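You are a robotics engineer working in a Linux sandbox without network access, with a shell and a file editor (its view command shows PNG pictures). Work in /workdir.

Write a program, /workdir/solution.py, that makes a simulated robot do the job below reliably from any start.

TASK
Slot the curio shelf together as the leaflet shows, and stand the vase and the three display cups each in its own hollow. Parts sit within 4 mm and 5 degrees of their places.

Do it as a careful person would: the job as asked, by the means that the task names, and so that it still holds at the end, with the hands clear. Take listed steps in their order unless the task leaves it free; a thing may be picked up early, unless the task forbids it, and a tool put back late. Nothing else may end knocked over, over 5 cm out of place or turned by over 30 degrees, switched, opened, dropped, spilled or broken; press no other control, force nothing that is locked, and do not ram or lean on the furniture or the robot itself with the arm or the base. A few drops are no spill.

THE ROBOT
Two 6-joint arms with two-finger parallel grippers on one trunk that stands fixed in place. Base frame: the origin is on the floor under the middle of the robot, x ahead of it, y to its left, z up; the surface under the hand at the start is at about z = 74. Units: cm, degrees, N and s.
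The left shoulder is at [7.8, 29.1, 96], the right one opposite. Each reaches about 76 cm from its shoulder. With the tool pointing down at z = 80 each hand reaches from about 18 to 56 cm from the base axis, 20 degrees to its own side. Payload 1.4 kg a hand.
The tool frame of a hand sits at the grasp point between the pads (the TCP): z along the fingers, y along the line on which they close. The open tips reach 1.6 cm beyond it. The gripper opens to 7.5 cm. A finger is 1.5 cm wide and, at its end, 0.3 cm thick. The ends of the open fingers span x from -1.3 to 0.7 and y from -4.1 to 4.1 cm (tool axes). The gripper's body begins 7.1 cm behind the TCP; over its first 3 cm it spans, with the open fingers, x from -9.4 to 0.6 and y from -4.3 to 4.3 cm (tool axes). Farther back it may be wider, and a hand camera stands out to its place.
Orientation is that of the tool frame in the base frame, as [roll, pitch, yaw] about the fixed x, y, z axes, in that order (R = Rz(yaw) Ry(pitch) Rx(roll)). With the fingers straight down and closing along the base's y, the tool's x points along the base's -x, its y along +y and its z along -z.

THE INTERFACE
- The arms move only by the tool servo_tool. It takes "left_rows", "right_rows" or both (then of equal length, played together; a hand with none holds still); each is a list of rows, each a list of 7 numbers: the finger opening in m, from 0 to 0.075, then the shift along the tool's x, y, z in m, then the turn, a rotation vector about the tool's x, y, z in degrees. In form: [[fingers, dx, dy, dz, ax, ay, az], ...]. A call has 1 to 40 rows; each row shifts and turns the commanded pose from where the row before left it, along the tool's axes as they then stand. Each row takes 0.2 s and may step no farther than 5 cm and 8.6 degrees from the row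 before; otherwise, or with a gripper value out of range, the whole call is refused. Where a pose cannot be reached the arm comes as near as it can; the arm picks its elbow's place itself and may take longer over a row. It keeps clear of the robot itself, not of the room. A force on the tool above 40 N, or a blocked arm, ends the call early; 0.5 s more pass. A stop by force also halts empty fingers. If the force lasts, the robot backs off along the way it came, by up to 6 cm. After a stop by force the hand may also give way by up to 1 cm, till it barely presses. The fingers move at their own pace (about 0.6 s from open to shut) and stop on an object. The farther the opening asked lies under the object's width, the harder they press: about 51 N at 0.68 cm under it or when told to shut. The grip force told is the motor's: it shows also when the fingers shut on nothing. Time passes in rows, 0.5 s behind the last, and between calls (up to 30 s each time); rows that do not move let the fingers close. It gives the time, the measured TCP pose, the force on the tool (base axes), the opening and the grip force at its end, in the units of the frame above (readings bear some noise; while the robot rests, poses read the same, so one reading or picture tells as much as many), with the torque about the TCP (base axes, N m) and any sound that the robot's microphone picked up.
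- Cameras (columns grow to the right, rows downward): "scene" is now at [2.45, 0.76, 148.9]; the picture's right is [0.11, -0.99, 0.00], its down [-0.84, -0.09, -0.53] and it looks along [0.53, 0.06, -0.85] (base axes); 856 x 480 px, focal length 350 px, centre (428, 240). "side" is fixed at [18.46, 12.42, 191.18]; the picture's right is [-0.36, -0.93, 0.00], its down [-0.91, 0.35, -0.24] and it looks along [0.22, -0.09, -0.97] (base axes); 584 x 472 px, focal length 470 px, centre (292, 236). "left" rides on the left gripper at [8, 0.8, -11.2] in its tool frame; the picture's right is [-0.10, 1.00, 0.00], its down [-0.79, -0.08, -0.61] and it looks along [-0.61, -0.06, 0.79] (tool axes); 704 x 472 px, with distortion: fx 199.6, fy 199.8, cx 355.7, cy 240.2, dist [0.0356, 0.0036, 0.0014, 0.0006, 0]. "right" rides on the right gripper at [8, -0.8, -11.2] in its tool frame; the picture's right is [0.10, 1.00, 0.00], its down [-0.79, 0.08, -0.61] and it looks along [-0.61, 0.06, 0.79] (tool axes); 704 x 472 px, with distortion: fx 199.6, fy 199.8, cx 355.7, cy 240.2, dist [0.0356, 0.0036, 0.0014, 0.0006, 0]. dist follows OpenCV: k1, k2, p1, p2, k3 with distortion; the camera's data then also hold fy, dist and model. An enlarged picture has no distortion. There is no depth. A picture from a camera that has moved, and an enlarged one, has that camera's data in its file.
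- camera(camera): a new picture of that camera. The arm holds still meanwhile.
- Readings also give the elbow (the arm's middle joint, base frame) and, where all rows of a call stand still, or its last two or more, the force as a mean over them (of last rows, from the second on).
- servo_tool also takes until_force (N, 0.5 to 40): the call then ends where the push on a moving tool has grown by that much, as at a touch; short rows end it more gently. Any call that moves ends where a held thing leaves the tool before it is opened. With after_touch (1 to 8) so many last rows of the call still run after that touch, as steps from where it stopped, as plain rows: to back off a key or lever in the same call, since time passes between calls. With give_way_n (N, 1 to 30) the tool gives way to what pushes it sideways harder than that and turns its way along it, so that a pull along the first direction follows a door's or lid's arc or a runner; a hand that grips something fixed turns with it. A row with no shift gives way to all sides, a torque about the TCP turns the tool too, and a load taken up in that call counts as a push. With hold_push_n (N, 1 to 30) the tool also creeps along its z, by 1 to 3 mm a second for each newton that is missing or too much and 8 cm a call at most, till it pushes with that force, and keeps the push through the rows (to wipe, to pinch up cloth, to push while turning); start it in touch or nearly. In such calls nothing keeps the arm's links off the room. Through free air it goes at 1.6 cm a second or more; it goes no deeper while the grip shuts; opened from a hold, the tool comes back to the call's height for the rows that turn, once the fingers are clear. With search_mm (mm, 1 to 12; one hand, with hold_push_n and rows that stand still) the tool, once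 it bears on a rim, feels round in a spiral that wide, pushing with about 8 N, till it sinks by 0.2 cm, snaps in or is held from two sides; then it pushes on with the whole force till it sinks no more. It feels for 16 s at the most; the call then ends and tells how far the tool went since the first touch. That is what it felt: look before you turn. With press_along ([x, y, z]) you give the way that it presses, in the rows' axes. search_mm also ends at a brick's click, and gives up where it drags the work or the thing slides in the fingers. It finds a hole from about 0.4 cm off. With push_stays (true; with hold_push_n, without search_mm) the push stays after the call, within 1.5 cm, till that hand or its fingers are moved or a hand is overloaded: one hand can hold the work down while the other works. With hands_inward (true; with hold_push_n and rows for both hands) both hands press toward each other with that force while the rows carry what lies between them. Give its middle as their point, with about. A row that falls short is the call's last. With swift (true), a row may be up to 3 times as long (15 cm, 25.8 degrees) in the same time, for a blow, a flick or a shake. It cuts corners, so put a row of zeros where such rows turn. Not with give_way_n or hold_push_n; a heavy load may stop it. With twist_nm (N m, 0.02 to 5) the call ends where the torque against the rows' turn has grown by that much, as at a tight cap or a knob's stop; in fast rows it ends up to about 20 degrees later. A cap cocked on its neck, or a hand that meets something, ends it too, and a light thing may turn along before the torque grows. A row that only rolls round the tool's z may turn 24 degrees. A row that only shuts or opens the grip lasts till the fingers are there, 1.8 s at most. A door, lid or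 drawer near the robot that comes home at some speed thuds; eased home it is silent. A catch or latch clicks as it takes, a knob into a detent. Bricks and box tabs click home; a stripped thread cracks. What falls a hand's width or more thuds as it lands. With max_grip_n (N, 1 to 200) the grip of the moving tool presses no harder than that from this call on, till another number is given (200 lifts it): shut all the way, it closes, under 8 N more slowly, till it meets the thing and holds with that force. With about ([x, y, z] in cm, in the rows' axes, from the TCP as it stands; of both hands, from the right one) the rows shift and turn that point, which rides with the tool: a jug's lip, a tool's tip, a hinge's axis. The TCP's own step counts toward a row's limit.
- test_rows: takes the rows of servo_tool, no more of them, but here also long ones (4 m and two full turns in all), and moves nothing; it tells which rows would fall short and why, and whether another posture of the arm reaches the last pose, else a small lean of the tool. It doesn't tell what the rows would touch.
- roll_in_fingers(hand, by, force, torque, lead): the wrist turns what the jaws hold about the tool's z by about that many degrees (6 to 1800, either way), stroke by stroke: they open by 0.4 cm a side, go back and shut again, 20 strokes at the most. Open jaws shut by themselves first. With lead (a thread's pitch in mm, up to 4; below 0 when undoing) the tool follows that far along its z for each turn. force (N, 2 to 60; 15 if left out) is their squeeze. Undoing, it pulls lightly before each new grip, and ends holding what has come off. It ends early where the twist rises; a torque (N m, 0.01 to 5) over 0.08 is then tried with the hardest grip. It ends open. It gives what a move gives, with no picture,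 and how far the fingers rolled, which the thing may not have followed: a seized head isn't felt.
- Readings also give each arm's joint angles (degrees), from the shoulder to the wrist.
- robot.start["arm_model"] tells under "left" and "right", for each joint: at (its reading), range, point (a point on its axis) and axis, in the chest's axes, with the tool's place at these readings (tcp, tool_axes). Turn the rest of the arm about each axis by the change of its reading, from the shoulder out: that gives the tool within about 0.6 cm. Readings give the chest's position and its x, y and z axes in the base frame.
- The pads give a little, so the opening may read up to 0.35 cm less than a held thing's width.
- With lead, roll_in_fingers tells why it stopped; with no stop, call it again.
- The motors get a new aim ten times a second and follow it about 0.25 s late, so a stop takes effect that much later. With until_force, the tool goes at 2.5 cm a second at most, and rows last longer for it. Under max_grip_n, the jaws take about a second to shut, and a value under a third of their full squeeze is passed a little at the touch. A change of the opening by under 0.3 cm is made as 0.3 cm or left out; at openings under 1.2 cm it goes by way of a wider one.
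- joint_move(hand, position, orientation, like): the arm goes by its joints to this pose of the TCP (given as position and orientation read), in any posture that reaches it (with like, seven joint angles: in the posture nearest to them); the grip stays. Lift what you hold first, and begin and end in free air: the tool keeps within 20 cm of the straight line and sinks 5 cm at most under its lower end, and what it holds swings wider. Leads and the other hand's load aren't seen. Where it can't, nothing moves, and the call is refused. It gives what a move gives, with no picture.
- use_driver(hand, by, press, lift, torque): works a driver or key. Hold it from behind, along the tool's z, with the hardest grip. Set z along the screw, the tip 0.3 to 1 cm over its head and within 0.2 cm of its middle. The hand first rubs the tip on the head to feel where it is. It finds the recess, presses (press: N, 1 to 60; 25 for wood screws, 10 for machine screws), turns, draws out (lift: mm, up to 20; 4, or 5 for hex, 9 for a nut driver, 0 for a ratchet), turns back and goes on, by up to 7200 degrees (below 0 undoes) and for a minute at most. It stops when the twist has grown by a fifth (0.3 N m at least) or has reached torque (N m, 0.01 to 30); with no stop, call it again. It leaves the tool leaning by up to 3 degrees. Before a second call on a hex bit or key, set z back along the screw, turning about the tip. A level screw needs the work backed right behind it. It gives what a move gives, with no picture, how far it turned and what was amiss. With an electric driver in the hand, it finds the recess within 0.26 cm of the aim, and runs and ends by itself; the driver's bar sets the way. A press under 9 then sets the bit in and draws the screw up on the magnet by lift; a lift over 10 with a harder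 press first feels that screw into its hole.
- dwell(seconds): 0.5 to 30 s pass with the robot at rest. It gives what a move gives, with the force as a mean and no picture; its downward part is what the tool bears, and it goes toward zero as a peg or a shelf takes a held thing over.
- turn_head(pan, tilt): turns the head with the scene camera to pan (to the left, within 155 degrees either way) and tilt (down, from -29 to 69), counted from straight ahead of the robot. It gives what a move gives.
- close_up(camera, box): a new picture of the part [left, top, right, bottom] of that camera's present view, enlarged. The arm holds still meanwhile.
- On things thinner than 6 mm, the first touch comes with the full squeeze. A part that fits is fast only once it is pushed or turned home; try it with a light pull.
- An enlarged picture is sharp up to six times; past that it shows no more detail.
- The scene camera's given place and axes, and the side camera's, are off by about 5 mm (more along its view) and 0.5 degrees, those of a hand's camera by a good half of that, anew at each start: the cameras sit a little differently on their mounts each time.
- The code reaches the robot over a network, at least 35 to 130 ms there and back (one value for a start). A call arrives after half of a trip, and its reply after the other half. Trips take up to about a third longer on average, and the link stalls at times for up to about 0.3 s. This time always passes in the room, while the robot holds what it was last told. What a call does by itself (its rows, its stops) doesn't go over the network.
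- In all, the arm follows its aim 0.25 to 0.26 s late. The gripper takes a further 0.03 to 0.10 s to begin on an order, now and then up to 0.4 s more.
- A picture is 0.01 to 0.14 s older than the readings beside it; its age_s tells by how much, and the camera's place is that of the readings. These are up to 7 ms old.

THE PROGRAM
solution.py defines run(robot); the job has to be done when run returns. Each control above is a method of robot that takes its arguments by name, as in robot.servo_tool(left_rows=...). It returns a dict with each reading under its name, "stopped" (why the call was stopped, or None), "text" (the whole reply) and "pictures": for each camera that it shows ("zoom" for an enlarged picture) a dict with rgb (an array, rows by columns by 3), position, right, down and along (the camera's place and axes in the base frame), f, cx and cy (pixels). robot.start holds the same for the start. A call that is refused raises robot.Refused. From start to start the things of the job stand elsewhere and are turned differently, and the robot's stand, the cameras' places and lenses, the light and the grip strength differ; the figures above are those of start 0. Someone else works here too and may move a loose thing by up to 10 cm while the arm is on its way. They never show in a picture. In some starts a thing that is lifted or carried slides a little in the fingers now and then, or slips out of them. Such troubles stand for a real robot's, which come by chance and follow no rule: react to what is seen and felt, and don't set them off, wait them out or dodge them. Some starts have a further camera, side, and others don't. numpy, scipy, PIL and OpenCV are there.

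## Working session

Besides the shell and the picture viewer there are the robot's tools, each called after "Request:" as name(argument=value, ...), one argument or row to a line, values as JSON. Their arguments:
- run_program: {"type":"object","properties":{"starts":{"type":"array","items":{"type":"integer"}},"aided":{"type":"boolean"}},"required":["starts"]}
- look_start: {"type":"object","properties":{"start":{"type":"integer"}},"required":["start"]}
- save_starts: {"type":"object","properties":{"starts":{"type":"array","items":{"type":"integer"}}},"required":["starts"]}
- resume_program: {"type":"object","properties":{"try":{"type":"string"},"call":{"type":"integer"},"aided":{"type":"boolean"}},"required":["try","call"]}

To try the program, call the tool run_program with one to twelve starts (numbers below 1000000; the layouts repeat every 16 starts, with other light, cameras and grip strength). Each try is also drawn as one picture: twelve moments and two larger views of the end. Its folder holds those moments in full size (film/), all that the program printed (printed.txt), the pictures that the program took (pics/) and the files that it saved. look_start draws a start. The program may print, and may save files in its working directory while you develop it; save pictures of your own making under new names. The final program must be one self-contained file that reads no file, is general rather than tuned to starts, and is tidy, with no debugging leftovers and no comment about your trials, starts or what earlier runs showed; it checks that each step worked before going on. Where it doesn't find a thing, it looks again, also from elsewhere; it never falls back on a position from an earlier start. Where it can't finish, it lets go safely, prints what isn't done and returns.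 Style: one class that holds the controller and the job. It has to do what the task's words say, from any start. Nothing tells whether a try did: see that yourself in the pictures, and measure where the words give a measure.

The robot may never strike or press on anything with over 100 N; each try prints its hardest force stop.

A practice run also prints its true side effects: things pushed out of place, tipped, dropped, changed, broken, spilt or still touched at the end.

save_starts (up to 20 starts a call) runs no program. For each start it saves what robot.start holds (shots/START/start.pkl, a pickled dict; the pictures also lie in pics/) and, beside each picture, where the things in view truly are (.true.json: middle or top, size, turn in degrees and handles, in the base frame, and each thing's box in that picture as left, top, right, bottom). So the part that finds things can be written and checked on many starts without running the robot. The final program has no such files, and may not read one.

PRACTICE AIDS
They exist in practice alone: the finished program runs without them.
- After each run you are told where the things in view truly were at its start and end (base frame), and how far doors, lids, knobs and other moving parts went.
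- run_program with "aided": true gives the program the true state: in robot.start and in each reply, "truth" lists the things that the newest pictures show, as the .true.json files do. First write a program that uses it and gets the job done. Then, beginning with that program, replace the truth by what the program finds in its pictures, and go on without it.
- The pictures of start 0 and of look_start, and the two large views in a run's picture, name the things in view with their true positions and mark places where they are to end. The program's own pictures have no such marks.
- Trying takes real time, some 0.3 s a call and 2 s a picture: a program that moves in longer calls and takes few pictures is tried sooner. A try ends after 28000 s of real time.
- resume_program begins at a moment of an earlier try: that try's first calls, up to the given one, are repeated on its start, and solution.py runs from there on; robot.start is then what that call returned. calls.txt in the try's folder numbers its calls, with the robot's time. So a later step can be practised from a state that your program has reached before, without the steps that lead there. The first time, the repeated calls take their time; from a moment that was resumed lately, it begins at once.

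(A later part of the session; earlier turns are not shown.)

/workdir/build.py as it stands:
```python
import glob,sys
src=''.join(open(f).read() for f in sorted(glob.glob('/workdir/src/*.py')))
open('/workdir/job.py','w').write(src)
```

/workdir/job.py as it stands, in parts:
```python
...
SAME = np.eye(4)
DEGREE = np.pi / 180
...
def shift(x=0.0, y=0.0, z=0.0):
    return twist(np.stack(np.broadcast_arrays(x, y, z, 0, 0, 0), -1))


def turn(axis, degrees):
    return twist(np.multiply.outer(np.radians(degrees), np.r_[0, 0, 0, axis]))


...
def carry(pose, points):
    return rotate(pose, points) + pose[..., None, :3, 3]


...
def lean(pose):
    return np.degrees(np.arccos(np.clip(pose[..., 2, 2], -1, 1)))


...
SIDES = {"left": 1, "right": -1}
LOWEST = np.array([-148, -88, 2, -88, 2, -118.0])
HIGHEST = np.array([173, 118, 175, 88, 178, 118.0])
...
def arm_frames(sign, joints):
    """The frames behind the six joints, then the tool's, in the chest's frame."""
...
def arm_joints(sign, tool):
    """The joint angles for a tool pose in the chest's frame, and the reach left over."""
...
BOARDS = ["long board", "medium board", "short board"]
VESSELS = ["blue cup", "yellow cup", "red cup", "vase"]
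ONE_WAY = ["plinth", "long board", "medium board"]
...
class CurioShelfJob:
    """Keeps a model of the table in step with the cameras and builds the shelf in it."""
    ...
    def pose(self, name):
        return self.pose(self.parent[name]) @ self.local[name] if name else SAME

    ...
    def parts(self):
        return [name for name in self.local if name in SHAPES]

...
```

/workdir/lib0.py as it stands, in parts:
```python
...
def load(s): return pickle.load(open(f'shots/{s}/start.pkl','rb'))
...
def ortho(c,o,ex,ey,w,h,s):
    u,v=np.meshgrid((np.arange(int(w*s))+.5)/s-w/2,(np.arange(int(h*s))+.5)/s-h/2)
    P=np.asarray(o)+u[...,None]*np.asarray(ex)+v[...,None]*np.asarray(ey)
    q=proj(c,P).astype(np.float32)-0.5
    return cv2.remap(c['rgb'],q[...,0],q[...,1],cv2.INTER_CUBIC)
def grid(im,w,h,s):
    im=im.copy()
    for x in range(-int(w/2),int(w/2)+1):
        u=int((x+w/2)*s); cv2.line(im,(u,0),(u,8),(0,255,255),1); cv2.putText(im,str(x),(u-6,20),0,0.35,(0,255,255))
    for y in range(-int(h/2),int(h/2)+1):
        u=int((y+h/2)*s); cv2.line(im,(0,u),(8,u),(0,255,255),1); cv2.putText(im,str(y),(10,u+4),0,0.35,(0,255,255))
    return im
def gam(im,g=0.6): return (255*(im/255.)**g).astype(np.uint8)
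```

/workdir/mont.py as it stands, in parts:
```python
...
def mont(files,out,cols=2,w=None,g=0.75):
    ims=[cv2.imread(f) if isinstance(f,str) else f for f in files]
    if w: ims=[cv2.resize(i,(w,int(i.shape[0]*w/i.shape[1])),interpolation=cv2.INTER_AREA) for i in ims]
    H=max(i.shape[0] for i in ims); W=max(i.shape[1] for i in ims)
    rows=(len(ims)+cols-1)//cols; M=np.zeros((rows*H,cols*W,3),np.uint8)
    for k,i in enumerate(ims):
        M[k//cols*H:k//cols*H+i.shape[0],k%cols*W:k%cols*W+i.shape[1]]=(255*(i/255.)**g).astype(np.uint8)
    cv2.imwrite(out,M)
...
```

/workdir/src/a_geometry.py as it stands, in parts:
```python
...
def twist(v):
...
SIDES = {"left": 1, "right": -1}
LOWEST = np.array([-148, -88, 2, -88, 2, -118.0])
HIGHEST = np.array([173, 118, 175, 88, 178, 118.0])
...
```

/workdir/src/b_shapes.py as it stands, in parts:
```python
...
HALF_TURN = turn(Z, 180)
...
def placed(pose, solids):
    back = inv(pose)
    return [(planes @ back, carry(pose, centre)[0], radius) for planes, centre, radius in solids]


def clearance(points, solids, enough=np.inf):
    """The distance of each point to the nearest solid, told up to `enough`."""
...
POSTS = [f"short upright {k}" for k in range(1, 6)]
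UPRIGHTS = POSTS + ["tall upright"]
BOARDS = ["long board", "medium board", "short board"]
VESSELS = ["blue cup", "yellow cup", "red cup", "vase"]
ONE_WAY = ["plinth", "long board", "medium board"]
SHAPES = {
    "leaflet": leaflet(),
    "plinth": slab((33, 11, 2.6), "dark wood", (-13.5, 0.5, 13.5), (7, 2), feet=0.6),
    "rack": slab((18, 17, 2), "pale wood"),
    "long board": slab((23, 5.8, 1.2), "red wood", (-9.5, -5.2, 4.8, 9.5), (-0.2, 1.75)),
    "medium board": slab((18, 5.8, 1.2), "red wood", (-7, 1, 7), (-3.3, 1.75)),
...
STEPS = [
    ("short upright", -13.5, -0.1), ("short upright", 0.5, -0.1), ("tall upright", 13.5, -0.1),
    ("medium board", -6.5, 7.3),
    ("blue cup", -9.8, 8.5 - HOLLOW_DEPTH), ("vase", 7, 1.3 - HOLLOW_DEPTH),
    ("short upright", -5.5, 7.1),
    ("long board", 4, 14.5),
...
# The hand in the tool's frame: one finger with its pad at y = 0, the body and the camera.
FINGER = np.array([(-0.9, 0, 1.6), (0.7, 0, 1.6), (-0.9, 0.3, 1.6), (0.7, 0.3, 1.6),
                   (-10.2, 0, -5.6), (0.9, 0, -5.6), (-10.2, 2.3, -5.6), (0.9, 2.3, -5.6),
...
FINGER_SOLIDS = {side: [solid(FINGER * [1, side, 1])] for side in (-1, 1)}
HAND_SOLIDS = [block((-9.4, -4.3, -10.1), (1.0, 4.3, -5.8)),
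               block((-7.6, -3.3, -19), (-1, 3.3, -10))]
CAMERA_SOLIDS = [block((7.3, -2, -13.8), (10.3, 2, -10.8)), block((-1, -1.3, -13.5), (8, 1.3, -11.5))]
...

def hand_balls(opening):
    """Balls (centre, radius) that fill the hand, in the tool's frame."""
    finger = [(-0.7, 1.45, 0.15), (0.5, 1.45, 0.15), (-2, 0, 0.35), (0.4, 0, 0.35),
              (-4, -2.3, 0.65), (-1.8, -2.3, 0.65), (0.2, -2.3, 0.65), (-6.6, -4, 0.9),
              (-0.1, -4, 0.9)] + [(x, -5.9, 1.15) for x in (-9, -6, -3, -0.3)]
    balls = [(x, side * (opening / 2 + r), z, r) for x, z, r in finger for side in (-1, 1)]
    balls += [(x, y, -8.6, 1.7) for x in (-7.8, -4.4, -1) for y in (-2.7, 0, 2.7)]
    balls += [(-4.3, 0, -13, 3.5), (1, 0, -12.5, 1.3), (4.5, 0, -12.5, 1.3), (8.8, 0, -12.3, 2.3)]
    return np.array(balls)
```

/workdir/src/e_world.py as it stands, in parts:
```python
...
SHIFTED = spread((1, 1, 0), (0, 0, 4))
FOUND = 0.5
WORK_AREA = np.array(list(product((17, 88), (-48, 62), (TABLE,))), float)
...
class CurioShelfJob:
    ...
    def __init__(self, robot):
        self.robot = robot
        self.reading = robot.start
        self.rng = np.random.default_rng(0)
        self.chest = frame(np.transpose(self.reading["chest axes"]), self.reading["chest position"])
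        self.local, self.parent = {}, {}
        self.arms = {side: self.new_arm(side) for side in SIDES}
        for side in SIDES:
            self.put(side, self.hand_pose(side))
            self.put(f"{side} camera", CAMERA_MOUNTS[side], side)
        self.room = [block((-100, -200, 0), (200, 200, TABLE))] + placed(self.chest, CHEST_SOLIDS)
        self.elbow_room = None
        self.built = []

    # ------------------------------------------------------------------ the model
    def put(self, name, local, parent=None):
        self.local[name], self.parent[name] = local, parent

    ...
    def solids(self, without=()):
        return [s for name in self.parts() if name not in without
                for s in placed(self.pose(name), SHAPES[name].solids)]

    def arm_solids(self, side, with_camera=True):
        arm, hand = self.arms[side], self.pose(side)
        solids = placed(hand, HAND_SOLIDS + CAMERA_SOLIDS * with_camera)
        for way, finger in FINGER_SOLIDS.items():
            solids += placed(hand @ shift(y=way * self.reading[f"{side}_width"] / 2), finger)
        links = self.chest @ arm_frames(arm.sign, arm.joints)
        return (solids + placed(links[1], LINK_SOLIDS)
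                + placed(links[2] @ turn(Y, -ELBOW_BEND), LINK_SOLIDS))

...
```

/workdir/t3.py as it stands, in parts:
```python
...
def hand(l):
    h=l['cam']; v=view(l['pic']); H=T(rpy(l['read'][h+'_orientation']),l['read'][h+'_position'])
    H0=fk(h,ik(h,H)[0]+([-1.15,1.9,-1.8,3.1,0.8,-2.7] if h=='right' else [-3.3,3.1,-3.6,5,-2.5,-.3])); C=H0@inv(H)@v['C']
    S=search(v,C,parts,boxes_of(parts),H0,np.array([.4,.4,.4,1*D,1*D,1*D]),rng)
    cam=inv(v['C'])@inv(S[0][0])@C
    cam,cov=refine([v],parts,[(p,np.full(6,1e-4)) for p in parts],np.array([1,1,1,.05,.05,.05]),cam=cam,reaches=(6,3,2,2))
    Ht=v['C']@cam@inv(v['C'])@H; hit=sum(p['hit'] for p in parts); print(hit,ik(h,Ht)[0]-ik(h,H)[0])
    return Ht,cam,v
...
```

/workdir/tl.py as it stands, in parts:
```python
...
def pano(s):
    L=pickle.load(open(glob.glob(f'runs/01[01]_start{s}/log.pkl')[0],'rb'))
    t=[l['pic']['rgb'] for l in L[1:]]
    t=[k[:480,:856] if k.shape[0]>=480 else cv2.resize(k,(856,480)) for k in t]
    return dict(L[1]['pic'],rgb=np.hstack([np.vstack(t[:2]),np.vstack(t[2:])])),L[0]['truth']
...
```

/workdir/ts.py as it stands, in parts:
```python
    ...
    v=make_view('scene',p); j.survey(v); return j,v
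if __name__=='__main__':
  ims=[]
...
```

```bash
cd /workdir
python - <<'E'
p='/workdir/src/b_shapes.py'; s=open(p).read()
a=s.index('def hand_balls')
s=s[:a]+'''def hand_balls(opening):
    """Balls (centre, radius) that fill the hand, in the tool's frame, with a safety margin."""
    finger = [(-0.7, 1.45, 0.15), (0.5, 1.45, 0.15), (-2, 0, 0.35), (0.4, 0, 0.35),
              (-4, -2.3, 0.65), (-1.8, -2.3, 0.65), (0.2, -2.3, 0.65), (-6.6, -4, 0.9),
              (-0.1, -4, 0.9)] + [(x, -5.9, 1.15) for x in (-9, -6, -3, -0.3)]
    balls = [(x, side * (opening / 2 + r), z, r) for x, z, r in finger for side in (-1, 1)]
    balls += [(x, y, -8.6, 1.7) for x in (-7.8, -4.4, -1) for y in (-2.7, 0, 2.7)]
    balls += [(-4.3, 0, -13, 3.5), (1, 0, -12.5, 1.3), (4.5, 0, -12.5, 1.3), (8.8, 0, -12.3, 2.3)]
    return np.array([(x, y, z, r + 0.05 * np.hypot(x, z - 1.6)) for x, y, z, r in balls])


def grips(points, yaws, tilts, depth, width, opening, force, turns=(SAME,)):
    """Grips that close along a level line with a point of the part `depth` beyond the TCP.

    A positive tilt lowers the camera's side of the hand. Where the fingertips go down to
    the point, it is their lowest corner that does."""
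    poses, costs = [], []
    for turned, point, yaw, tilt in product(turns, points, yaws, tilts):
        corner = 0.8 * abs(np.sin(tilt * DEGREE)) * (depth == FINGERTIP)
        poses.append(turned @ shift(*(point + corner * Z)) @ turn(Z, yaw) @ turn(Y, 180 - tilt)
                     @ shift(0.1 if depth == FINGERTIP else 0.3, 0, -depth))
        costs.append(((tilt - 12) / 45) ** 2 + 0.2 * abs(point[0]) * (depth == FINGERTIP))
    return SimpleNamespace(poses=np.array(poses), costs=np.array(costs), width=width,
                           opening=opening, force=force)


def symmetries(name):
    """The turns that leave a part looking the same."""
    if name in VESSELS:
        return turn(Z, np.arange(0, 360, 15))
    if name in UPRIGHTS:
        return np.array([SAME, HALF_TURN, turn(X, 180), turn(Y, 180)])
    return np.array([SAME] if name in ONE_WAY else [SAME, HALF_TURN])


def grips_for(name):
    top, flat = SHAPES[name].half[2], range(-35, 41, 5)
    if name in BOARDS:
        return [grips([(x, 0, -0.35) for x in (-2, 0, 2)], (0, 180), flat, FINGERTIP, 5.8, 7.5, 200)]
    if name in UPRIGHTS:
        turns, far = symmetries(name), top - 2.6
        return [grips([(0, 0, top - 2.3)], (90,), range(-30, 76, 5), 0.3, 1.2, 3.4, 200, turns),
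                grips([(x, 0, -0.35) for x in (-far, 0, far)], (0,), flat, FINGERTIP, 5.8, 7.5, 200,
                      turns @ turn(Y, 90))]
    if name == "vase":
        return [grips([(0, 0, top - 0.3)], range(0, 360, 15), range(-24, 91, 8), 0.3, 2.6, 5, 25)]
    return [grips([(0, 0, top - 0.2)], range(0, 360, 15), range(-24, 65, 8), 0.5, 5.1, 7.5, 20)]


GRIPS = {name: grips_for(name) for name in BOARDS + UPRIGHTS + VESSELS}


'''
s=s.replace("FINGER = np.array","FINGERTIP = 1.6\nFINGER = np.array")
open(p,'w').write(s)
E
cat > src/g_plan.py <<'E'

    # ------------------------------------------------------------------ planning

    def gaps(self, side, joints, balls, obstacles, enough):
        """How far the hand's balls and the arm's links are from the obstacles."""
        frames = self.chest @ arm_frames(SIDES[side], joints)
        elbow, forearm_end, wrist = (frames[..., k, None, :3, 3] for k in (2, 3, 4))
        forearm = elbow + np.linspace(0, 1, 5)[:, None] * (forearm_end - elbow)
        centres = np.concatenate([carry(frames[..., -1, :, :], balls[:, :3]), forearm, wrist], -2)
        return clearance(centres, obstacles, enough + 5) - np.r_[balls[:, 3], np.full(6, 4.5)]

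    def strain(self, side, hands):
        """The joint angles for hand poses, and a cost that grows toward the arm's limits."""
        joints, spare = arm_joints(SIDES[side], inv(self.chest) @ hands)
        margin = np.minimum(joints - LOWEST, HIGHEST - joints).min(-1)
        cost = np.exp((9 - np.maximum(margin, 9)) / 6) + 2 * np.exp((1.2 - np.maximum(spare, 1.2)) / 2)
        return joints, np.where((margin > 9) & (spare > 1.2), cost, np.inf)

    def awkwardness(self, side, hands, opening, obstacles):
        """The cost of coming down to each of these hand poses; endless where it can't be done."""
        joints, costs = self.strain(side, shift(z=[0, 2, 4.5]) @ hands[..., None, :, :])
        costs = costs.max(-1)
        reached = np.isfinite(costs)
        gaps = self.gaps(side, joints[reached], hand_balls(opening), obstacles, 1.5).min(-2)
        costs[reached] += np.where(gaps.min(-1) > 0, 0.4 * (np.maximum(1 - gaps / 1.5, 0) ** 2).sum(-1),
                                   np.inf)
        return costs
E
cat > t7.py <<'E'
import sys,time; exec(open('build.py').read())
from job import *; from lib0 import load
from types import SimpleNamespace as NS
np.set_printoptions(precision=1,suppress=True,linewidth=200)
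j=CurioShelfJob(NS(start=load(0)))
xs=np.arange(30,58,3.); ys=np.arange(-6,22,3.)
for flip in (0,180):
 for yaw in (-50,-65,-80,-95):
  P=shift(xs[:,None],ys[None],75.3)@turn(Z,yaw+flip); C=[]
  for kind,x,z in STEPS:
    n=POSTS[0] if kind=='short upright' else kind; g=GRIPS[n][0]
    keep=(g.poses[:,2,3]>0) if n in UPRIGHTS else np.ones(len(g.poses),bool)
    H=(P@shift(x,0,z+SHAPES[n].half[2]))[:,:,None]@g.poses[keep]
    sides=['right'] if n in UPRIGHTS else ['left']
    C.append(np.min([(np.maximum(j.strain(s,H)[1],j.strain(s,shift(z=4.5)@H)[1])+g.costs[keep]).min(-1) for s in sides],0))
  C=np.array(C); print('yaw',yaw,'flip',flip,'   y:',ys)
  for i in range(len(xs))[::-1]:
    if np.isfinite(C.max(0)[i]).any(): print(' x%2d '%xs[i],' '.join('%3.1f%x'%(C[:,i,k].max(),C[:,i,k].argmax()) if np.isfinite(C[:,i,k].max()) else '  -%x'%C[:,i,k].argmax() for k in range(len(ys))))
E
python t7.py
```

```text
yaw -50 flip 0    y: [-6. -3.  0.  3.  6.  9. 12. 15. 18. 21.]
 x54    -7   -b   -b   -b 2.7b 2.1b 1.7b 1.8a 2.20 3.20
 x51    -b   -b 2.6b 1.8b 1.4b 1.2b 1.3a 1.69 1.99 2.60
 x48    -b 2.0b 1.4b 1.1b 0.8a 0.9a 1.19 1.39 1.60 2.20
 x45  1.8b 1.2b 0.9b 0.7c 0.6a 0.89 0.99 1.19 1.40 1.90
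 x42  1.2b 0.8c 0.7c 0.6c 0.59 0.69 0.89 1.09 1.30 1.70
 x39  0.8c 0.7c 0.6c 0.5c 0.4c 0.59 0.79 0.99 1.20 1.60
 x36  0.7c 0.6c 0.5c 0.4c 0.39 0.59 0.69 0.89 1.10 1.50
 x33  0.6c 0.5c 0.4c 0.3c 0.39 0.49 0.59 0.70 1.00 1.40
 x30  0.5c 0.4c 0.3c 0.3c 0.2c 0.39 0.59 0.70 1.00 1.40
yaw -65 flip 0    y: [-6. -3.  0.  3.  6.  9. 12. 15. 18. 21.]
 x54    -7   -7   -b   -b   -b   -b   -b 3.1b   -0   -0
 x51    -7   -b   -b 2.8b 2.1b 1.7b 1.80 2.50   -0   -0
 x48    -b 2.8b 1.9b 1.4b 1.1b 1.10 1.60 2.10 3.20   -0
 x45  2.2b 1.5b 1.1b 0.8b 0.70 1.00 1.40 1.90 2.70   -0
 x42  1.3b 0.9b 0.7c 0.6c 0.60 0.90 1.20 1.70 2.40 3.90
 x39  0.9b 0.7c 0.5c 0.5c 0.50 0.80 1.10 1.50 2.20 3.30
 x36  0.7c 0.6c 0.5c 0.4c 0.40 0.70 1.00 1.40 2.00 3.00
 x33  0.6c 0.5c 0.4c 0.3c 0.40 0.60 0.90 1.40 1.90 2.80
 x30  0.5c 0.4c 0.3c 0.3c 0.30 0.60 0.90 1.30 1.90 2.70
yaw -80 flip 0    y: [-6. -3.  0.  3.  6.  9. 12. 15. 18. 21.]
 x48    -b   -b   -b 2.7b 2.2b 2.20 3.20   -0   -0   -0
 x45    -b 2.4b 1.7b 1.3b 1.40 1.90 2.70   -0   -0   -0
 x42  1.9b 1.4b 0.9b 0.80 1.20 1.70 2.40 3.80   -0   -0
 x39  1.2b 0.8b 0.6b 0.70 1.00 1.50 2.20 3.30   -0   -0
 x36  0.7b 0.5b 0.5b 0.60 0.90 1.40 2.10 3.00   -0   -0
 x33  0.6c 0.5c 0.4c 0.50 0.80 1.30 2.00 2.90   -0   -0
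 x30  0.5c 0.4c 0.3c 0.40 0.80 1.30 2.00 3.00   -0   -0
yaw -95 flip 0    y: [-6. -3.  0.  3.  6.  9. 12. 15. 18. 21.]
 x45    -b   -b   -b 2.8b 2.90   -0   -0   -0   -0   -0
 x42    -b 2.9b 2.0b 1.80 2.60   -0   -0   -0   -0   -0
 x39  2.1b 1.4b 1.00 1.60 2.40 3.90   -0   -0   -0   -0
 x36  1.1b 0.8b 0.80 1.40 2.30 3.80   -0   -0   -0   -0
 x33  0.7b 0.5b 0.70 1.20 2.20 3.90   -0   -0   -0   -0
 x30  0.5b 0.4b 0.50 1.10 2.20   -0   -0   -0   -0   -0
yaw -50 flip 180    y: [-6. -3.  0.  3.  6.  9. 12. 15. 18. 21.]
 x57    -3   -3   -3 2.13 1.63 1.6a 1.9a 2.3a 3.0a   -2
 x54    -3 2.33 1.53 1.23 1.1a 1.4a 1.6a 2.0a 2.4a 3.5a
 x51  1.83 1.34 1.14 0.94 1.0a 1.2a 1.4a 1.7a 2.1a 2.72
 x48  1.24 1.14 0.84 0.74 0.8a 1.0a 1.3a 1.6a 1.9a 2.42
 x45  1.14 0.84 0.74 0.6a 0.7a 0.9a 1.1a 1.4a 1.7a 2.12
 x42  0.84 0.74 0.54 0.5a 0.6a 0.8a 1.0a 1.3a 1.6a 2.02
 x39  0.74 0.54 0.44 0.4a 0.5a 0.7a 0.9a 1.1a 1.4a 1.82
 x36  0.54 0.44 0.34 0.3a 0.5a 0.6a 0.8a 1.1a 1.3a 1.72
 x33  0.44 0.34 0.2c 0.3a 0.4a 0.6a 0.7a 1.0a 1.3a 1.72
 x30  0.34 0.24 0.2c 0.3a 0.4a 0.5a 0.7a 0.9a 1.22 1.62
yaw -65 flip 180    y: [-6. -3.  0.  3.  6.  9. 12. 15. 18. 21.]
 x57    -3   -3   -3   -3 3.0b 2.9b 2.9b   -2   -2   -2
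 x54    -3   -3 1.93 1.6b 1.5a 1.8a 2.42 3.42   -2   -2
 x51  2.33 1.53 1.13 1.1a 1.3a 1.62 2.02 2.72   -2   -2
 x48  1.33 1.04 0.84 0.9a 1.1a 1.4a 1.82 2.42 3.52   -2
 x45  1.04 0.84 0.64 0.8a 1.0a 1.3a 1.62 2.12 2.92   -2
 x42  0.84 0.64 0.5a 0.7a 0.9a 1.1a 1.52 1.92 2.62   -2
 x39  0.74 0.54 0.4a 0.6a 0.8a 1.0a 1.42 1.82 2.42 3.82
 x36  0.54 0.44 0.4a 0.5a 0.7a 0.9a 1.32 1.72 2.32 3.42
 x33  0.44 0.34 0.3a 0.5a 0.6a 0.92 1.22 1.72 2.22 3.22
 x30  0.34 0.2c 0.3a 0.4a 0.6a 0.82 1.22 1.62 2.22 3.12
yaw -80 flip 180    y: [-6. -3.  0.  3.  6.  9. 12. 15. 18. 21.]
 x51    -3   -b 3.2b 2.9b 2.8b 2.82   -2   -2   -2   -2
 x48  2.2b 1.8b 1.4b 1.42 1.92 2.42 3.72   -2   -2   -2
 x45  1.1b 0.9b 0.9a 1.22 1.72 2.22 3.02   -2   -2   -2
 x42  0.74 0.6a 0.8a 1.12 1.52 2.02 2.62   -2   -2   -2
 x39  0.64 0.5a 0.7a 1.02 1.42 1.82 2.52 4.02   -2   -2
 x36  0.54 0.4a 0.6a 0.92 1.22 1.72 2.42 3.62   -2   -2
 x33  0.44 0.4a 0.5a 0.82 1.22 1.72 2.42 3.52   -2   -2
 x30  0.34 0.4a 0.5a 0.72 1.12 1.72 2.42 3.62   -2   -2
yaw -95 flip 180    y: [-6. -3.  0.  3.  6.  9. 12. 15. 18. 21.]
 x45    -b 2.6b 2.2b 2.6b   -b   -2   -2   -2   -2   -2
 x42  2.1b 1.6b 1.62 2.12 3.02   -2   -2   -2   -2   -2
 x39  1.0b 0.92 1.42 2.02 2.82   -2   -2   -2   -2   -2
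 x36  0.6b 0.82 1.22 1.92 2.82   -2   -2   -2   -2   -2
 x33  0.5a 0.7a 1.12 1.82 2.92   -2   -2   -2   -2   -2
 x30  0.5a 0.7a 1.02 1.82 3.12   -2   -2   -2   -2   -2
```

```bash
cd /workdir; cat > plan_view.py <<'E'
import pickle,cv2,numpy as np
from job import *; from lib0 import load; from mont import mont
from types import SimpleNamespace as NS
def model(s):
    j=CurioShelfJob(NS(start=load(s%16))); j.local,j.parent,j.room,j.elbow_room=pickle.load(open(f'v/model{s%16+16}.pkl','rb')); return j
def top(j,tag='',k=3.3,extra=()):
    im=cv2.resize(np.uint8(np.clip(60+(j.elbow_room>0)*80+j.elbow_room*6,0,230))[::-1,::-1],None,fx=k,fy=k,interpolation=cv2.INTER_NEAREST); im=np.dstack([im]*3)
    def px(P): return np.int32(np.c_[(69.5-P[:,1])*k,(95.5-P[:,0])*k])
    for n,P,c in [(n,j.pose(n),None) for n in j.parts()]+list(extra):
        col={'plinth':(60,40,90),'rack':(80,200,220),'leaflet':(255,255,255),'blue cup':(255,0,0),'red cup':(0,0,255),'yellow cup':(0,220,220),'vase':(255,200,255)}.get(n,(40,70,170))
        h=cv2.convexHull(px(carry(P,SHAPES[n].cloud)))
        cv2.polylines(im,[h],True,c,1) if c else cv2.fillConvexPoly(im,h,col)
        if n in ONE_WAY: cv2.circle(im,tuple(map(int,px(carry(P,X*(SHAPES[n].half[0]-2)))[0])),3,c or (0,255,0),-1)
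    cv2.putText(im,tag,(3,14),0,.5,(0,255,255)); return im
if __name__=='__main__': mont([top(model(s),str(s)) for s in range(16)],'v/a.png',cols=4,g=1)
E
python plan_view.py
```

```text
(no output)
```

View /workdir/v/a.png

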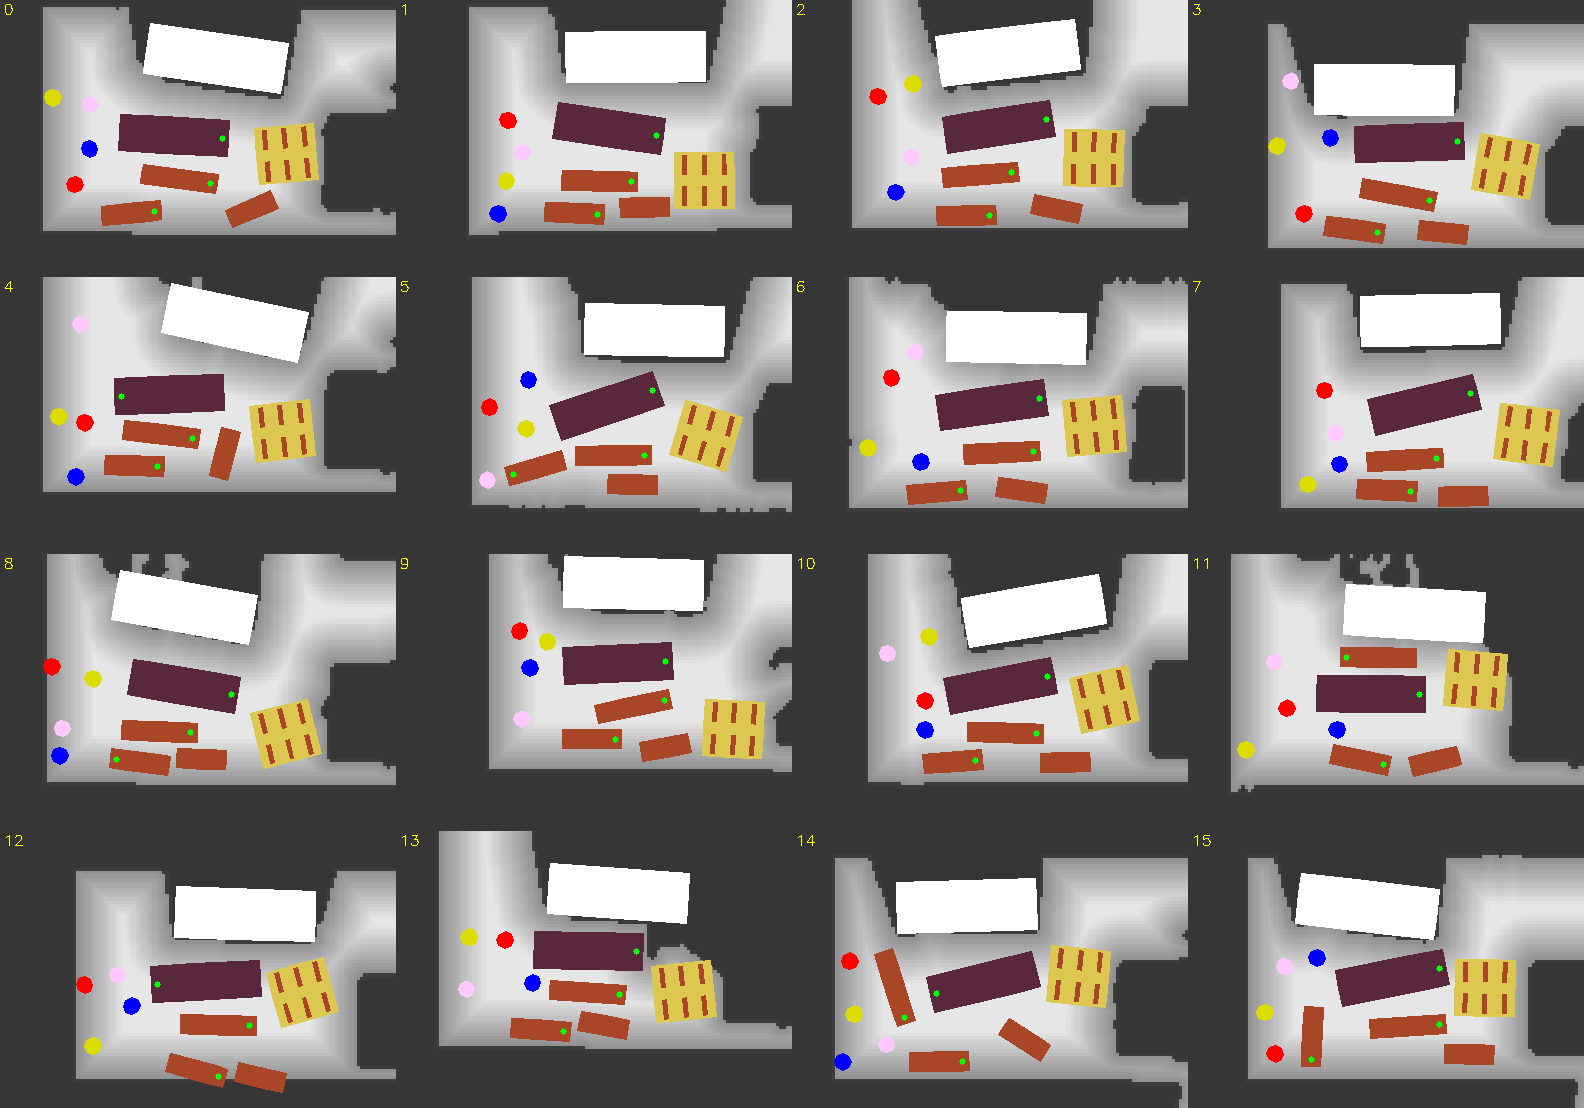

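```bash
cd /workdir
python - <<'E'
p='/workdir/src/b_shapes.py'; s=open(p).read()
a=s.index('def hand_balls')
s=s[:a]+'''# Balls that fill the hand: their centres, the side to which each opens, and their radii.
FINGER_BALLS = [(-0.7, 1.45, 0.15), (0.5, 1.45, 0.15), (-2, 0, 0.35), (0.4, 0, 0.35),
                (-4, -2.3, 0.65), (-1.8, -2.3, 0.65), (0.2, -2.3, 0.65), (-6.6, -4, 0.9),
                (-0.1, -4, 0.9)] + [(x, -5.9, 1.15) for x in (-9, -6, -3, -0.3)]
BALL_CENTRES, BALL_SIDES, BALL_RADII = np.hsplit(np.array(
    [(x, side * r, z, side, r) for x, z, r in FINGER_BALLS for side in (-1, 1)]
    + [(x, y, -8.6, 0, 1.7) for x in (-7.8, -4.4, -1) for y in (-2.7, 0, 2.7)]
    + [(-4.3, 0, -13, 0, 3.5), (1, 0, -12.5, 0, 1.3), (4.5, 0, -12.5, 0, 1.3),
       (8.8, 0, -12.3, 0, 2.3)]), [3, 4])
BALL_RADII = BALL_RADII[:, 0] + 0.05 * norm(BALL_CENTRES - FINGERTIP * Z, axis=1)
WIDE_OPEN = 7.5


def hand_balls(opening):
    return BALL_CENTRES + np.multiply.outer(opening, BALL_SIDES * Y / 2)


def hand_solids(opening):
    return HAND_SOLIDS + [s for side, finger in FINGER_SOLIDS.items()
                          for s in placed(shift(y=side * opening / 2), finger)]


def symmetries(name):
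    """The turns that leave a part looking the same."""
    if name in VESSELS:
        return turn(Z, np.arange(0, 360, 20))
    if name in UPRIGHTS:
        return np.array([SAME, HALF_TURN, turn(X, 180), turn(Y, 180)])
    return np.array([SAME] if name in ONE_WAY else [SAME, HALF_TURN])


def grips(turns, points, yaws, tilts, beyond, width, opening, cost=0.0):
    """Grips from above on the part turned in these ways, with the fingertips reaching
    `beyond` each point. A positive tilt lowers the side of the hand that has the camera."""
    found = []
    for turned, point, yaw, tilt in product(turns, points, yaws, tilts):
        corner = 0 if beyond else 0.8 * abs(np.sin(tilt * DEGREE))
        pose = (turned @ shift(*(point + corner * Z)) @ turn(Z, yaw) @ turn(Y, 180 - tilt)
                @ shift(0.1 + 0.2 * beyond, 0, beyond - FINGERTIP))
        found.append(SimpleNamespace(pose=pose, width=width, opening=opening, cost=(
            cost + ((tilt - 12) / 50) ** 2 + (point[0] / 9) ** 2)))
    return found


def grips_for(name):
    """The tool poses, in the part's frame, in which a hand can hold it."""
    length, _, top = SHAPES[name].half
    flat, round_about = range(-35, 41, 10), range(0, 360, 20)
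    if name in BOARDS:
        wall = 1.85 if name == "short board" else 1.35
        return (grips([SAME], [(x, 0, -0.4) for x in (-4, -2, 0, 2, 4)], (0, 180), flat, 0,
                      5.8, WIDE_OPEN)
                + grips(turn(X, [90, -90]), [(x, 0, 1.6) for x in (-2.5, 0, 2.5)], (0, 180),
                        range(-30, 46, 15), 1.3, 1.2, 3.6)
                + grips([SAME, HALF_TURN], [(length - wall / 2, 0, -0.3)], (90, 270),
                        range(5, 46, 10), 0, wall, wall + 0.9, cost=2))
    if name in UPRIGHTS:
        turns = symmetries(name)
        return (grips(turns, [(0, 0, top - 2.3)], (90,), range(-30, 81, 10), 1.2, 1.2, 3.6)
                + grips(turns @ turn(Y, 90), [(x, 0, -0.4) for x in (2.6 - top, 0, top - 2.6)], (0,),
                        flat, 0, 5.8, WIDE_OPEN, cost=0.5))
    if name == "vase":
        return grips([SAME], [(0, 0, top - 0.3)], round_about, range(-20, 91, 10), 1.3, 2.6, 5)
    return grips([SAME], [(0, 0, top - 0.2)], round_about, range(-20, 81, 7), 1.2, 5.1, WIDE_OPEN)


def clashes(givers, takers):
    """For each pair of grips on one part, the cost of the two hands' nearness."""
    def gaps(holders, others):
        ways = np.array([g.pose for g in others])[:, None] @ shift(z=[0, -2.5, -5])
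        balls = carry(ways, hand_balls([[g.opening] for g in others]))
        return np.array([(clearance(balls, placed(g.pose, hand_solids(g.opening) + CAMERA_SOLIDS), 6)
                          - BALL_RADII).min((1, 2)) for g in holders])

    gap = np.minimum(gaps(givers, takers), gaps(takers, givers).T)
    return np.where(gap > 0.8, 1.5 * np.maximum(1 - gap / 2.5, 0), np.inf)


GRIPS = {name: grips_for(name) for name in BOARDS + UPRIGHTS + VESSELS}


'''
open(p,'w').write(s)
p='/workdir/src/e_world.py'; s=open(p).read()
s=s.replace('''        solids = placed(hand, HAND_SOLIDS + CAMERA_SOLIDS * with_camera)
        for way, finger in FINGER_SOLIDS.items():
            solids += placed(hand @ shift(y=way * self.reading[f"{side}_width"] / 2), finger)
''','''        solids = placed(hand, hand_solids(self.reading[f"{side}_width"]) + CAMERA_SOLIDS * with_camera)
''')
s=s.replace("        self.built = []\n","        self.built = {}\n")
open(p,'w').write(s)
p='/workdir/src/a_geometry.py'; s=open(p).read()
s=s.replace('LOWEST = ','OTHER = {"left": "right", "right": "left"}\nLOWEST = ',1)
open(p,'w').write(s)
E
cat > src/g_plan.py <<'E'

    # ------------------------------------------------------------------ planning

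    def arm_balls(self, side, joints, opening):
        """The centres and radii of balls that fill the hand and the forearm."""
        frames = self.chest @ arm_frames(SIDES[side], joints)
        elbow, forearm_end, wrist = (frames[..., k, None, :3, 3] for k in (2, 3, 4))
        forearm = elbow + np.linspace(0, 1, 5)[:, None] * (forearm_end - elbow)
        centres = np.concatenate([carry(frames[..., -1, :, :], hand_balls(opening)), forearm, wrist], -2)
        return centres, np.r_[BALL_RADII, np.full(6, 4.5)]

    def strain(self, side, hands):
        """The joint angles for hand poses, and a cost that grows toward the arm's limits."""
        joints, spare = arm_joints(SIDES[side], inv(self.chest) @ hands)
        margin = np.minimum(joints - LOWEST, HIGHEST - joints).min(-1)
        cost = np.exp((9 - np.maximum(margin, 9)) / 6) + 2 * np.exp((1 - np.maximum(spare, 1)) / 2)
        return joints, np.where((margin > 9) & (spare > 1), cost, np.inf)

    def awkwardness(self, side, parts, holds, obstacles):
        """For each part pose and grip, the cost of working there; endless where the arm can't.

        An empty hand comes and goes along its fingers, a loaded one goes straight up or down."""
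        hands = (parts[:, None] @ [g.pose for g in holds])[:, :, None]
        joints, costs = self.strain(side, shift(z=[0, 0, 0, 2, 4]) @ hands @ shift(z=[0, -2.5, -5, 0, 0]))
        costs = costs.max(-1)
        reached = np.nonzero(np.isfinite(costs))
        openings = np.array([[g.opening] for g in holds])[reached[1]]
        centres, radii = self.arm_balls(side, joints[reached], openings)
        gaps = (clearance(centres, obstacles, 6) - radii).min(1)
        crowding = 0.3 * (np.maximum(1 - gaps / 1.5, 0) ** 2).sum(1)
        costs[reached] += np.where(gaps.min(1) > 0, crowding, np.inf)
        return costs

    def meeting(self, name, side, given, taken):
        """The cheapest pose of a part at which it can pass from this hand to the other."""
        count, rng = 1200, np.random.default_rng(1)
        turns = rng.normal(size=(count, 3)) * ([0, 0, 3] if name in VESSELS else 1.6)
        parts = twist(np.c_[rng.uniform((28, -14, 88), (42, 14, 108), (count, 3)), turns])
        arms = (side, given), (OTHER[side], taken)
        ways = [self.strain(s, parts[:, None] @ g.pose @ shift(z=[0, -7])) for s, g in arms]
        costs = sum(cost.max(1) + ((joints[:, 0, 4:] - [90, 0]) ** 2).sum(1) / 130 ** 2
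                    for joints, cost in ways) + (parts[:, 2, 3] - 88) / 25
        best = np.argsort(costs)[:40]
        (ours, radii), (theirs, _) = [self.arm_balls(s, joints[best], g.opening)
                                      for (s, g), (joints, _) in zip(arms, ways)]
        obstacles = self.room + self.solids(without=[name])
        gaps = [(clearance(centres, obstacles, 10) - radii).min((1, 2)) for centres in (ours, theirs)]
        gaps += [(norm(a[:, 0, -6:, None] - b[:, 0, None], axis=-1) - 4.5 - radii).min((1, 2))
                 for a, b in ((ours, theirs), (theirs, ours))]
        gap = np.min(gaps, 0)
        costs = costs[best] + np.where(gap > 2.5, np.maximum(1 - gap / 6, 0) * 2, np.inf)
        return costs.min(), parts[best[costs.argmin()]]

    def plan(self, name, target):
        """The best way to bring a part to its target: the hand and grip that take it or hold
        it, and for a hand-over the other hand's grip and the pose at which they meet."""
        holds, obstacles = GRIPS[name], self.room + self.solids(without=[name])
        holder, own = self.parent[name], np.array([g.cost for g in holds])
        if holder in SIDES:
            firsts = [SimpleNamespace(**{**vars(self.arms[holder].grip), "pose": inv(self.local[name])})]
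            taking = {holder: np.zeros(1)}
        else:
            firsts = holds
            taking = {side: own + self.awkwardness(side, self.pose(name)[None], holds, obstacles)[0]
                      for side in SIDES}

        def placing(side, candidates):
            return self.awkwardness(side, target @ symmetries(name), candidates, obstacles).min(0)

        plans = []
        for side, costs in taking.items():
            costs = costs + placing(side, firsts)
            plans.append(SimpleNamespace(cost=costs.min(), side=side, grip=firsts[costs.argmin()],
                                         next_grip=None))
        for side, costs in taking.items():
            if min(p.cost for p in plans) < costs.min() + HAND_OVER_COST + 1.5:
                continue
            some = np.argsort(costs)[:min(40, np.isfinite(costs).sum())]
            if len(some):
                last = own + placing(side, holds)
                lasts = np.argsort(last)[:20]
                back = own + HAND_OVER_COST + (clashes([holds[k] for k in lasts], holds)
                                               + last[lasts, None]).min(0)
                onward = np.minimum(own + placing(OTHER[side], holds), back + 2)
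                pairs = costs[some, None] + clashes([firsts[k] for k in some], holds) + onward
                for i, k in zip(*np.unravel_index(np.argsort(pairs, None)[:24], pairs.shape)):
                    if pairs[i, k] + HAND_OVER_COST + 0.8 < min(p.cost for p in plans):
                        cost, where = self.meeting(name, side, firsts[some[i]], holds[k])
                        plans.append(SimpleNamespace(
                            cost=pairs[i, k] + HAND_OVER_COST + cost, side=side, grip=firsts[some[i]],
                            next_grip=holds[k], meeting=where))
        return min(plans, key=lambda p: p.cost)
E
sed -i 's/^FOUND = 0.5/FOUND = 0.5\nHAND_OVER_COST = 2.0/' src/e_world.py
cat > t8.py <<'E'
import sys,time; exec(open('build.py').read())
from plan_view import *
np.set_printoptions(precision=0,suppress=True,linewidth=200)
def desc(n,g):
    return {5.8:'w',1.2:'f',5.1:'',2.6:''}.get(g.width,'e')
for s in map(int,sys.argv[1:]):
    j=model(s); out=[]; t0=time.time(); left=list(POSTS)
    for k,(kind,x,z) in enumerate(STEPS):
        names=left if kind=='short upright' else [kind]
        loc=shift(x,0,z+SHAPES[names[0]].half[2]); T=j.pose('plinth')@loc
        ps={n:j.plan(n,T) for n in names}; n=min(ps,key=lambda n:ps[n].cost); p=ps[n]; t='%s%s%.1f'%(p.side[0].upper(),desc(n,p.grip),p.cost)
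        while p.next_grip is not None and len(t)<20:
            o=OTHER[p.side]; j.put(n,inv(p.next_grip.pose),o); j.arms[o].grip=p.next_grip; t+='>'+desc(n,p.next_grip); p=j.plan(n,T)
            if not np.isfinite(p.cost): t+='!'
        if n in left: left.remove(n)
        j.put(n,loc,'plinth'); out.append(t)
    print(s,'%.0fs'%(time.time()-t0),' '.join(out),flush=True)
E
(python t8.py 0 1 2 3 4 5 6 7 > /tmp/o1 2>&1 &) ; python t8.py 8 9 10 11 12 13 14 15 > /tmp/o2 2>&1; sleep 20; cat /tmp/o1 /tmp/o2
```

```text
0 14s Lf0.8 Lf1.6 Rf0.8 Lw5.4>f L0.3 L0.6 Lf2.2 Lw4.6>f Linf Rf5.5>f Rf2.2 Lw5.2>f L0.7
1 20s Lf1.5 Rf1.2 Rf0.4 Lw4.9>f L0.5 L0.6 Rf5.1>f Lw4.9>f L0.9 Rf5.3>f Rf1.0 Lw5.2>f L1.4
2 9s Lf1.1 Rf0.9 Rf0.6 Lw1.5 L0.4 L0.7 Lw1.4 Rw4.9>f L1.1 Rf2.0 Rf1.4 Rw5.0>f L1.6
3 9s Lf1.2 Rf0.4 Rf0.3 Lw1.2 L0.3 L1.1 Rf1.4 Rw5.1>f L0.8 Rf1.2 Rf0.7 Rw5.6>f L1.4
4 16s Lf0.8 Lf1.4 Rf5.6>f Lw5.7>f L0.7 Linf Lf1.8 Lw7.2>f L0.8 Rf5.6>f Rf5.8>f Rw5.4>f L0.9
5 9s Lf0.8 Rf0.7 Rf0.7 Lw5.4>f L0.5 L0.7 Rf1.3 Rw4.9>f L0.9 Rf1.4 Rf1.3 Rw5.0>f L1.7
6 8s Lw1.8 Rf1.2 Rf0.6 Lw1.7 L0.3 L1.1 Lw1.8 Lw5.0>f L0.8 Rf2.7 Rf1.4 Rw5.0>f L1.2
7 7s Rf1.1 Rf0.4 Rf0.4 Lw1.4 L0.4 L1.1 Rf0.9 Rw4.5>f L1.8 Rf1.1 Rf0.7 Rw5.0>f Linf
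8 19s Lf2.0 Lf1.0 Rf0.8 Lw7.8>f L0.8 L0.4 Rf5.4>f Lw4.6>f L0.6 Rf5.3>f Rf2.2 Lw5.3>f Linf
9 16s Rf5.2>f Rf1.5 Rf0.7 Lw4.6>f L0.7 L1.2 Rf5.4>f Rw4.5>f Linf Rf5.6>f Rf1.5 Rw4.9>f Linf
10 9s Lw1.5 Rf0.7 Rf0.6 Lw1.1 L0.3 L0.7 Rf1.4 Rw4.9>f L1.3 Rf1.6 Rf0.9 Rw5.0>f L1.3
11 9s Lf1.1 Rf1.7 Rf0.7 Lw1.7 L0.3 L0.5 Rf6.1>f Lwinf L0.5 Rf6.7>f Rf1.3 Lw5.2>f L0.7
12 5s Rf0.2 Rf0.7 Rf2.7 Rw10.1>f>w L0.5 L0.2 Rf0.6 Lw3.1 L0.4 Rf1.2 Lw2.5 Rw6.7>f L1.0
13 15s Lf0.8 Lf1.4 Rf0.8 Lw4.8>f L0.5 L0.6 Lf2.2 Lw4.5>f L0.9 Rf5.6>f Rf1.8 Rw5.1>f L1.4
14 7s Rf0.3 Rf0.7 Rf5.7>f Lw5.9>f L1.7 L0.1 Rf0.7 Lw0.8 L0.4 Rf1.3 Rf4.6>w Lw2.3 L0.8
15 7s Lf0.9 Rf0.6 Rf0.4 Lw2.2 L0.3 L0.4 Lw1.3 Lw1.4 L0.6 Rf1.3 Rf0.9 Lw5.5>f L1.1
```

```bash
cd /workdir; cat > t9.py <<'E'
import sys,time; exec(open('build.py').read())
from plan_view import *
np.set_printoptions(precision=1,suppress=True,linewidth=200)
for s,n in ((0,'yellow cup'),(7,'red cup'),(8,'red cup'),(9,'red cup'),(9,'yellow cup'),(4,'vase'),(11,'long board')):
    j=model(s); x,z=[(x,z) for k,x,z in STEPS if k==n][0]; T=j.pose('plinth')@shift(x,0,z+SHAPES[n].half[2]); G=GRIPS[n]; P=np.array([g.pose for g in G])
    tilt=np.round(180-lean(P)); print(s,n,j.pose(n)[:3,3],'->',T[:3,3],'wall',j.room[2][1][1]-25)
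    ob=j.room+j.solids([n]); a=j.awkwardness('left',j.pose(n)[None],G,ob)[0]; ts=np.unique(tilt)
    if 'board' in n:
        e=np.array([g.width==1.35 for g in G]); print(np.c_[tilt,a,j.strain('left',j.pose(n)@P)[1],j.awkwardness('right',j.pose(n)[None],G,ob)[0],j.strain('right',j.pose(n)@P)[1]][e]); continue
    print(' tilt ',ts); print(' pick ',np.array([a[tilt==t].min() for t in ts]))
    for nm,W in(('pspare',j.pose(n)),('spare',T),('spare3',shift(z=3)@T)):
        sp=arm_joints(1,inv(j.chest)@W@P); ok=(np.abs(sp[0][:,5])<100); print(' '+nm,np.array([sp[1][(tilt==t)&ok].max(initial=-9) for t in ts]))
E
python t9.py
```

```text
0 yellow cup [65.9 53.5 75.4] -> [54.2 12.9 92.1] wall 58.0
 tilt  [ 1.  6.  8. 13. 15. 20. 22. 29. 36. 43. 50. 57. 64. 71. 78.]
 pick  [inf inf inf inf inf inf inf inf inf inf inf inf inf inf inf]
 pspare [-9.  -9.  -9.  -9.  -8.5 -9.  -5.5 -2.5  0.3  3.   5.4  7.5  9.2 10.4 11. ]
 spare [-2.1 -0.7 -2.3  0.  -0.   0.7  2.9  5.8  8.8 11.8 14.8 17.7 20.3 22.7 24.7]
 spare3 [-3.4 -2.  -3.6 -1.2 -1.4 -0.6  1.5  4.4  7.4 10.4 13.4 16.3 19.1 21.6 23.8]
7 red cup [61.1 28.1 75.4] -> [57.8 -5.8 99.4] wall 43.0
 tilt  [ 1.  6.  8. 13. 15. 20. 22. 29. 36. 43. 50. 57. 64. 71. 78.]
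 pick  [inf inf inf inf inf 1.9 0.8 0.2 0.1 0.  0.2 inf inf inf inf]
 pspare [-1.1 -0.6 -1.7 -0.2  0.7  0.   3.7  6.7  9.5 12.2 14.6 16.7 18.3 19.4 19.8]
 spare [-9.  -9.  -9.  -9.  -9.  -9.  -9.  -7.9 -4.8 -1.8  1.2  4.1  6.8  9.3 11.5]
 spare3 [-9.  -9.  -9.  -9.  -9.  -9.  -9.  -9.  -6.3 -3.3 -0.3  2.6  5.4  8.  10.4]
8 red cup [61.3 53.8 75.4] -> [54.8 10.  99.4] wall 57.0
 tilt  [ 1.  6.  8. 13. 15. 20. 22. 29. 36. 43. 50. 57. 64. 71. 78.]
 pick  [inf inf inf inf inf inf inf inf inf inf inf inf inf inf inf]
 pspare [-6.2 -5.7 -6.8 -5.4 -4.4 -5.2 -1.4  1.6  4.5  7.1  9.6 11.6 13.3 14.4 15. ]
 spare [-6.3 -5.7 -7.  -5.1 -4.8 -4.5 -2.   0.9  3.9  6.9  9.9 12.9 15.7 18.4 20.8]
 spare3 [-7.9 -7.3 -8.6 -6.6 -6.4 -6.  -3.7 -0.8  2.1  5.1  8.1 11.1 14.1 16.8 19.4]
9 red cup [72.2 32.1 75.5] -> [62.5 -1.6 99.4] wall 43.0
 tilt  [ 1.  6.  8. 13. 15. 20. 22. 29. 36. 43. 50. 57. 64. 71. 78.]
 pick  [inf inf inf inf inf inf inf inf inf inf 1.1 inf inf inf inf]
 pspare [-9.  -9.  -9.  -9.  -9.  -9.  -7.3 -4.3 -1.5  1.2  3.6  5.7  7.4  8.6  9.3]
 spare [-9.  -9.  -9.  -9.  -9.  -9.  -9.  -9.  -6.4 -3.4 -0.4  2.4  5.1  7.6  9.8]
 spare3 [-9.  -9.  -9.  -9.  -9.  -9.  -9.  -9.  -7.9 -4.9 -1.9  1.1  3.8  6.4  8.7]
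9 yellow cup [68.8 23.6 75.5] -> [62.5 -1.6 92.2] wall 43.0
 tilt  [ 1.  6.  8. 13. 15. 20. 22. 29. 36. 43. 50. 57. 64. 71. 78.]
 pick  [inf inf inf inf inf inf inf inf 2.2 0.7 0.6 inf inf inf inf]
 pspare [-9.  -9.  -9.  -7.8 -7.3 -7.5 -4.3 -1.3  1.5  4.2  6.6  8.7 10.3 11.5 12.1]
 spare [-9.  -9.  -9.  -9.  -9.  -9.  -9.  -6.5 -3.5 -0.5  2.4  5.1  7.6  9.7 11.5]
 spare3 [-9.  -9.  -9.  -9.  -9.  -9.  -9.  -7.7 -4.6 -1.6  1.3  4.1  6.7  9.  10.9]
4 vase [81.2 45.2 78.8] -> [59.6 25.2 81.1] wall 58.0
 tilt  [ 0. 10. 20. 30. 40. 50. 60. 70. 80. 90.]
 pick  [inf inf inf inf inf inf inf inf inf inf]
 pspare [-9.  -9.  -9.  -9.  -9.  -7.4 -4.2 -1.7 -0.1  0.4]
 spare [-1.4 -0.7  2.4  6.7 10.9 14.9 18.5 21.3 23.  23.4]
 spare3 [-2.2 -1.5  1.5  5.8 10.  14.2 17.9 21.  23.1 23.9]
11 long board [64.1 11.9 74.6] -> [53.1  9.9 90.4] wall 58.0
[[ 5.   inf  inf  inf  inf]
 [15.   inf  inf  inf  inf]
 [25.   inf  inf  inf  inf]
 [35.   inf  inf  inf  inf]
 [45.   inf  inf  inf  inf]
 [ 5.   inf  inf  inf  inf]
 [15.   inf  inf  inf  inf]
 [25.   2.2  1.4  inf  inf]
 [35.   0.6  0.2  inf  inf]
 [45.   inf  0.   inf  inf]
 [ 5.   inf  inf  inf  inf]
 [15.   inf  inf  inf  inf]
 [25.   inf  inf  inf  inf]
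 [35.   inf  inf  inf  inf]
 [45.   inf  1.   inf  1.9]
 [ 5.   inf  inf  inf  inf]
 [15.   inf  inf  inf  inf]
 [25.   inf  inf  inf  inf]
 [35.   inf  inf  inf  inf]
 [45.   inf  inf  inf  inf]]
```

```bash
cd /workdir; cat > t10.py <<'E'
from tl import *; from plan_view import model
ims=[]
for s in (8,0,3,7):
    p,_=pano(s+16); j=model(s); S=j.local['scene']; p=dict(p,position=S[:3,3],right=S[:3,0],down=S[:3,1],along=S[:3,2]); w=j.room[2][1][1]-25
    ims.append(grid(gam(ortho(p,[55,w,74],np.array([0,-1,0.]),np.array([-1,0,0.]),20,40,18),.9),20,40,18)[:,:,::-1])
mont(ims,'v/a.png',cols=4,g=1)
E
python t10.py
```

```text
(no output)
```

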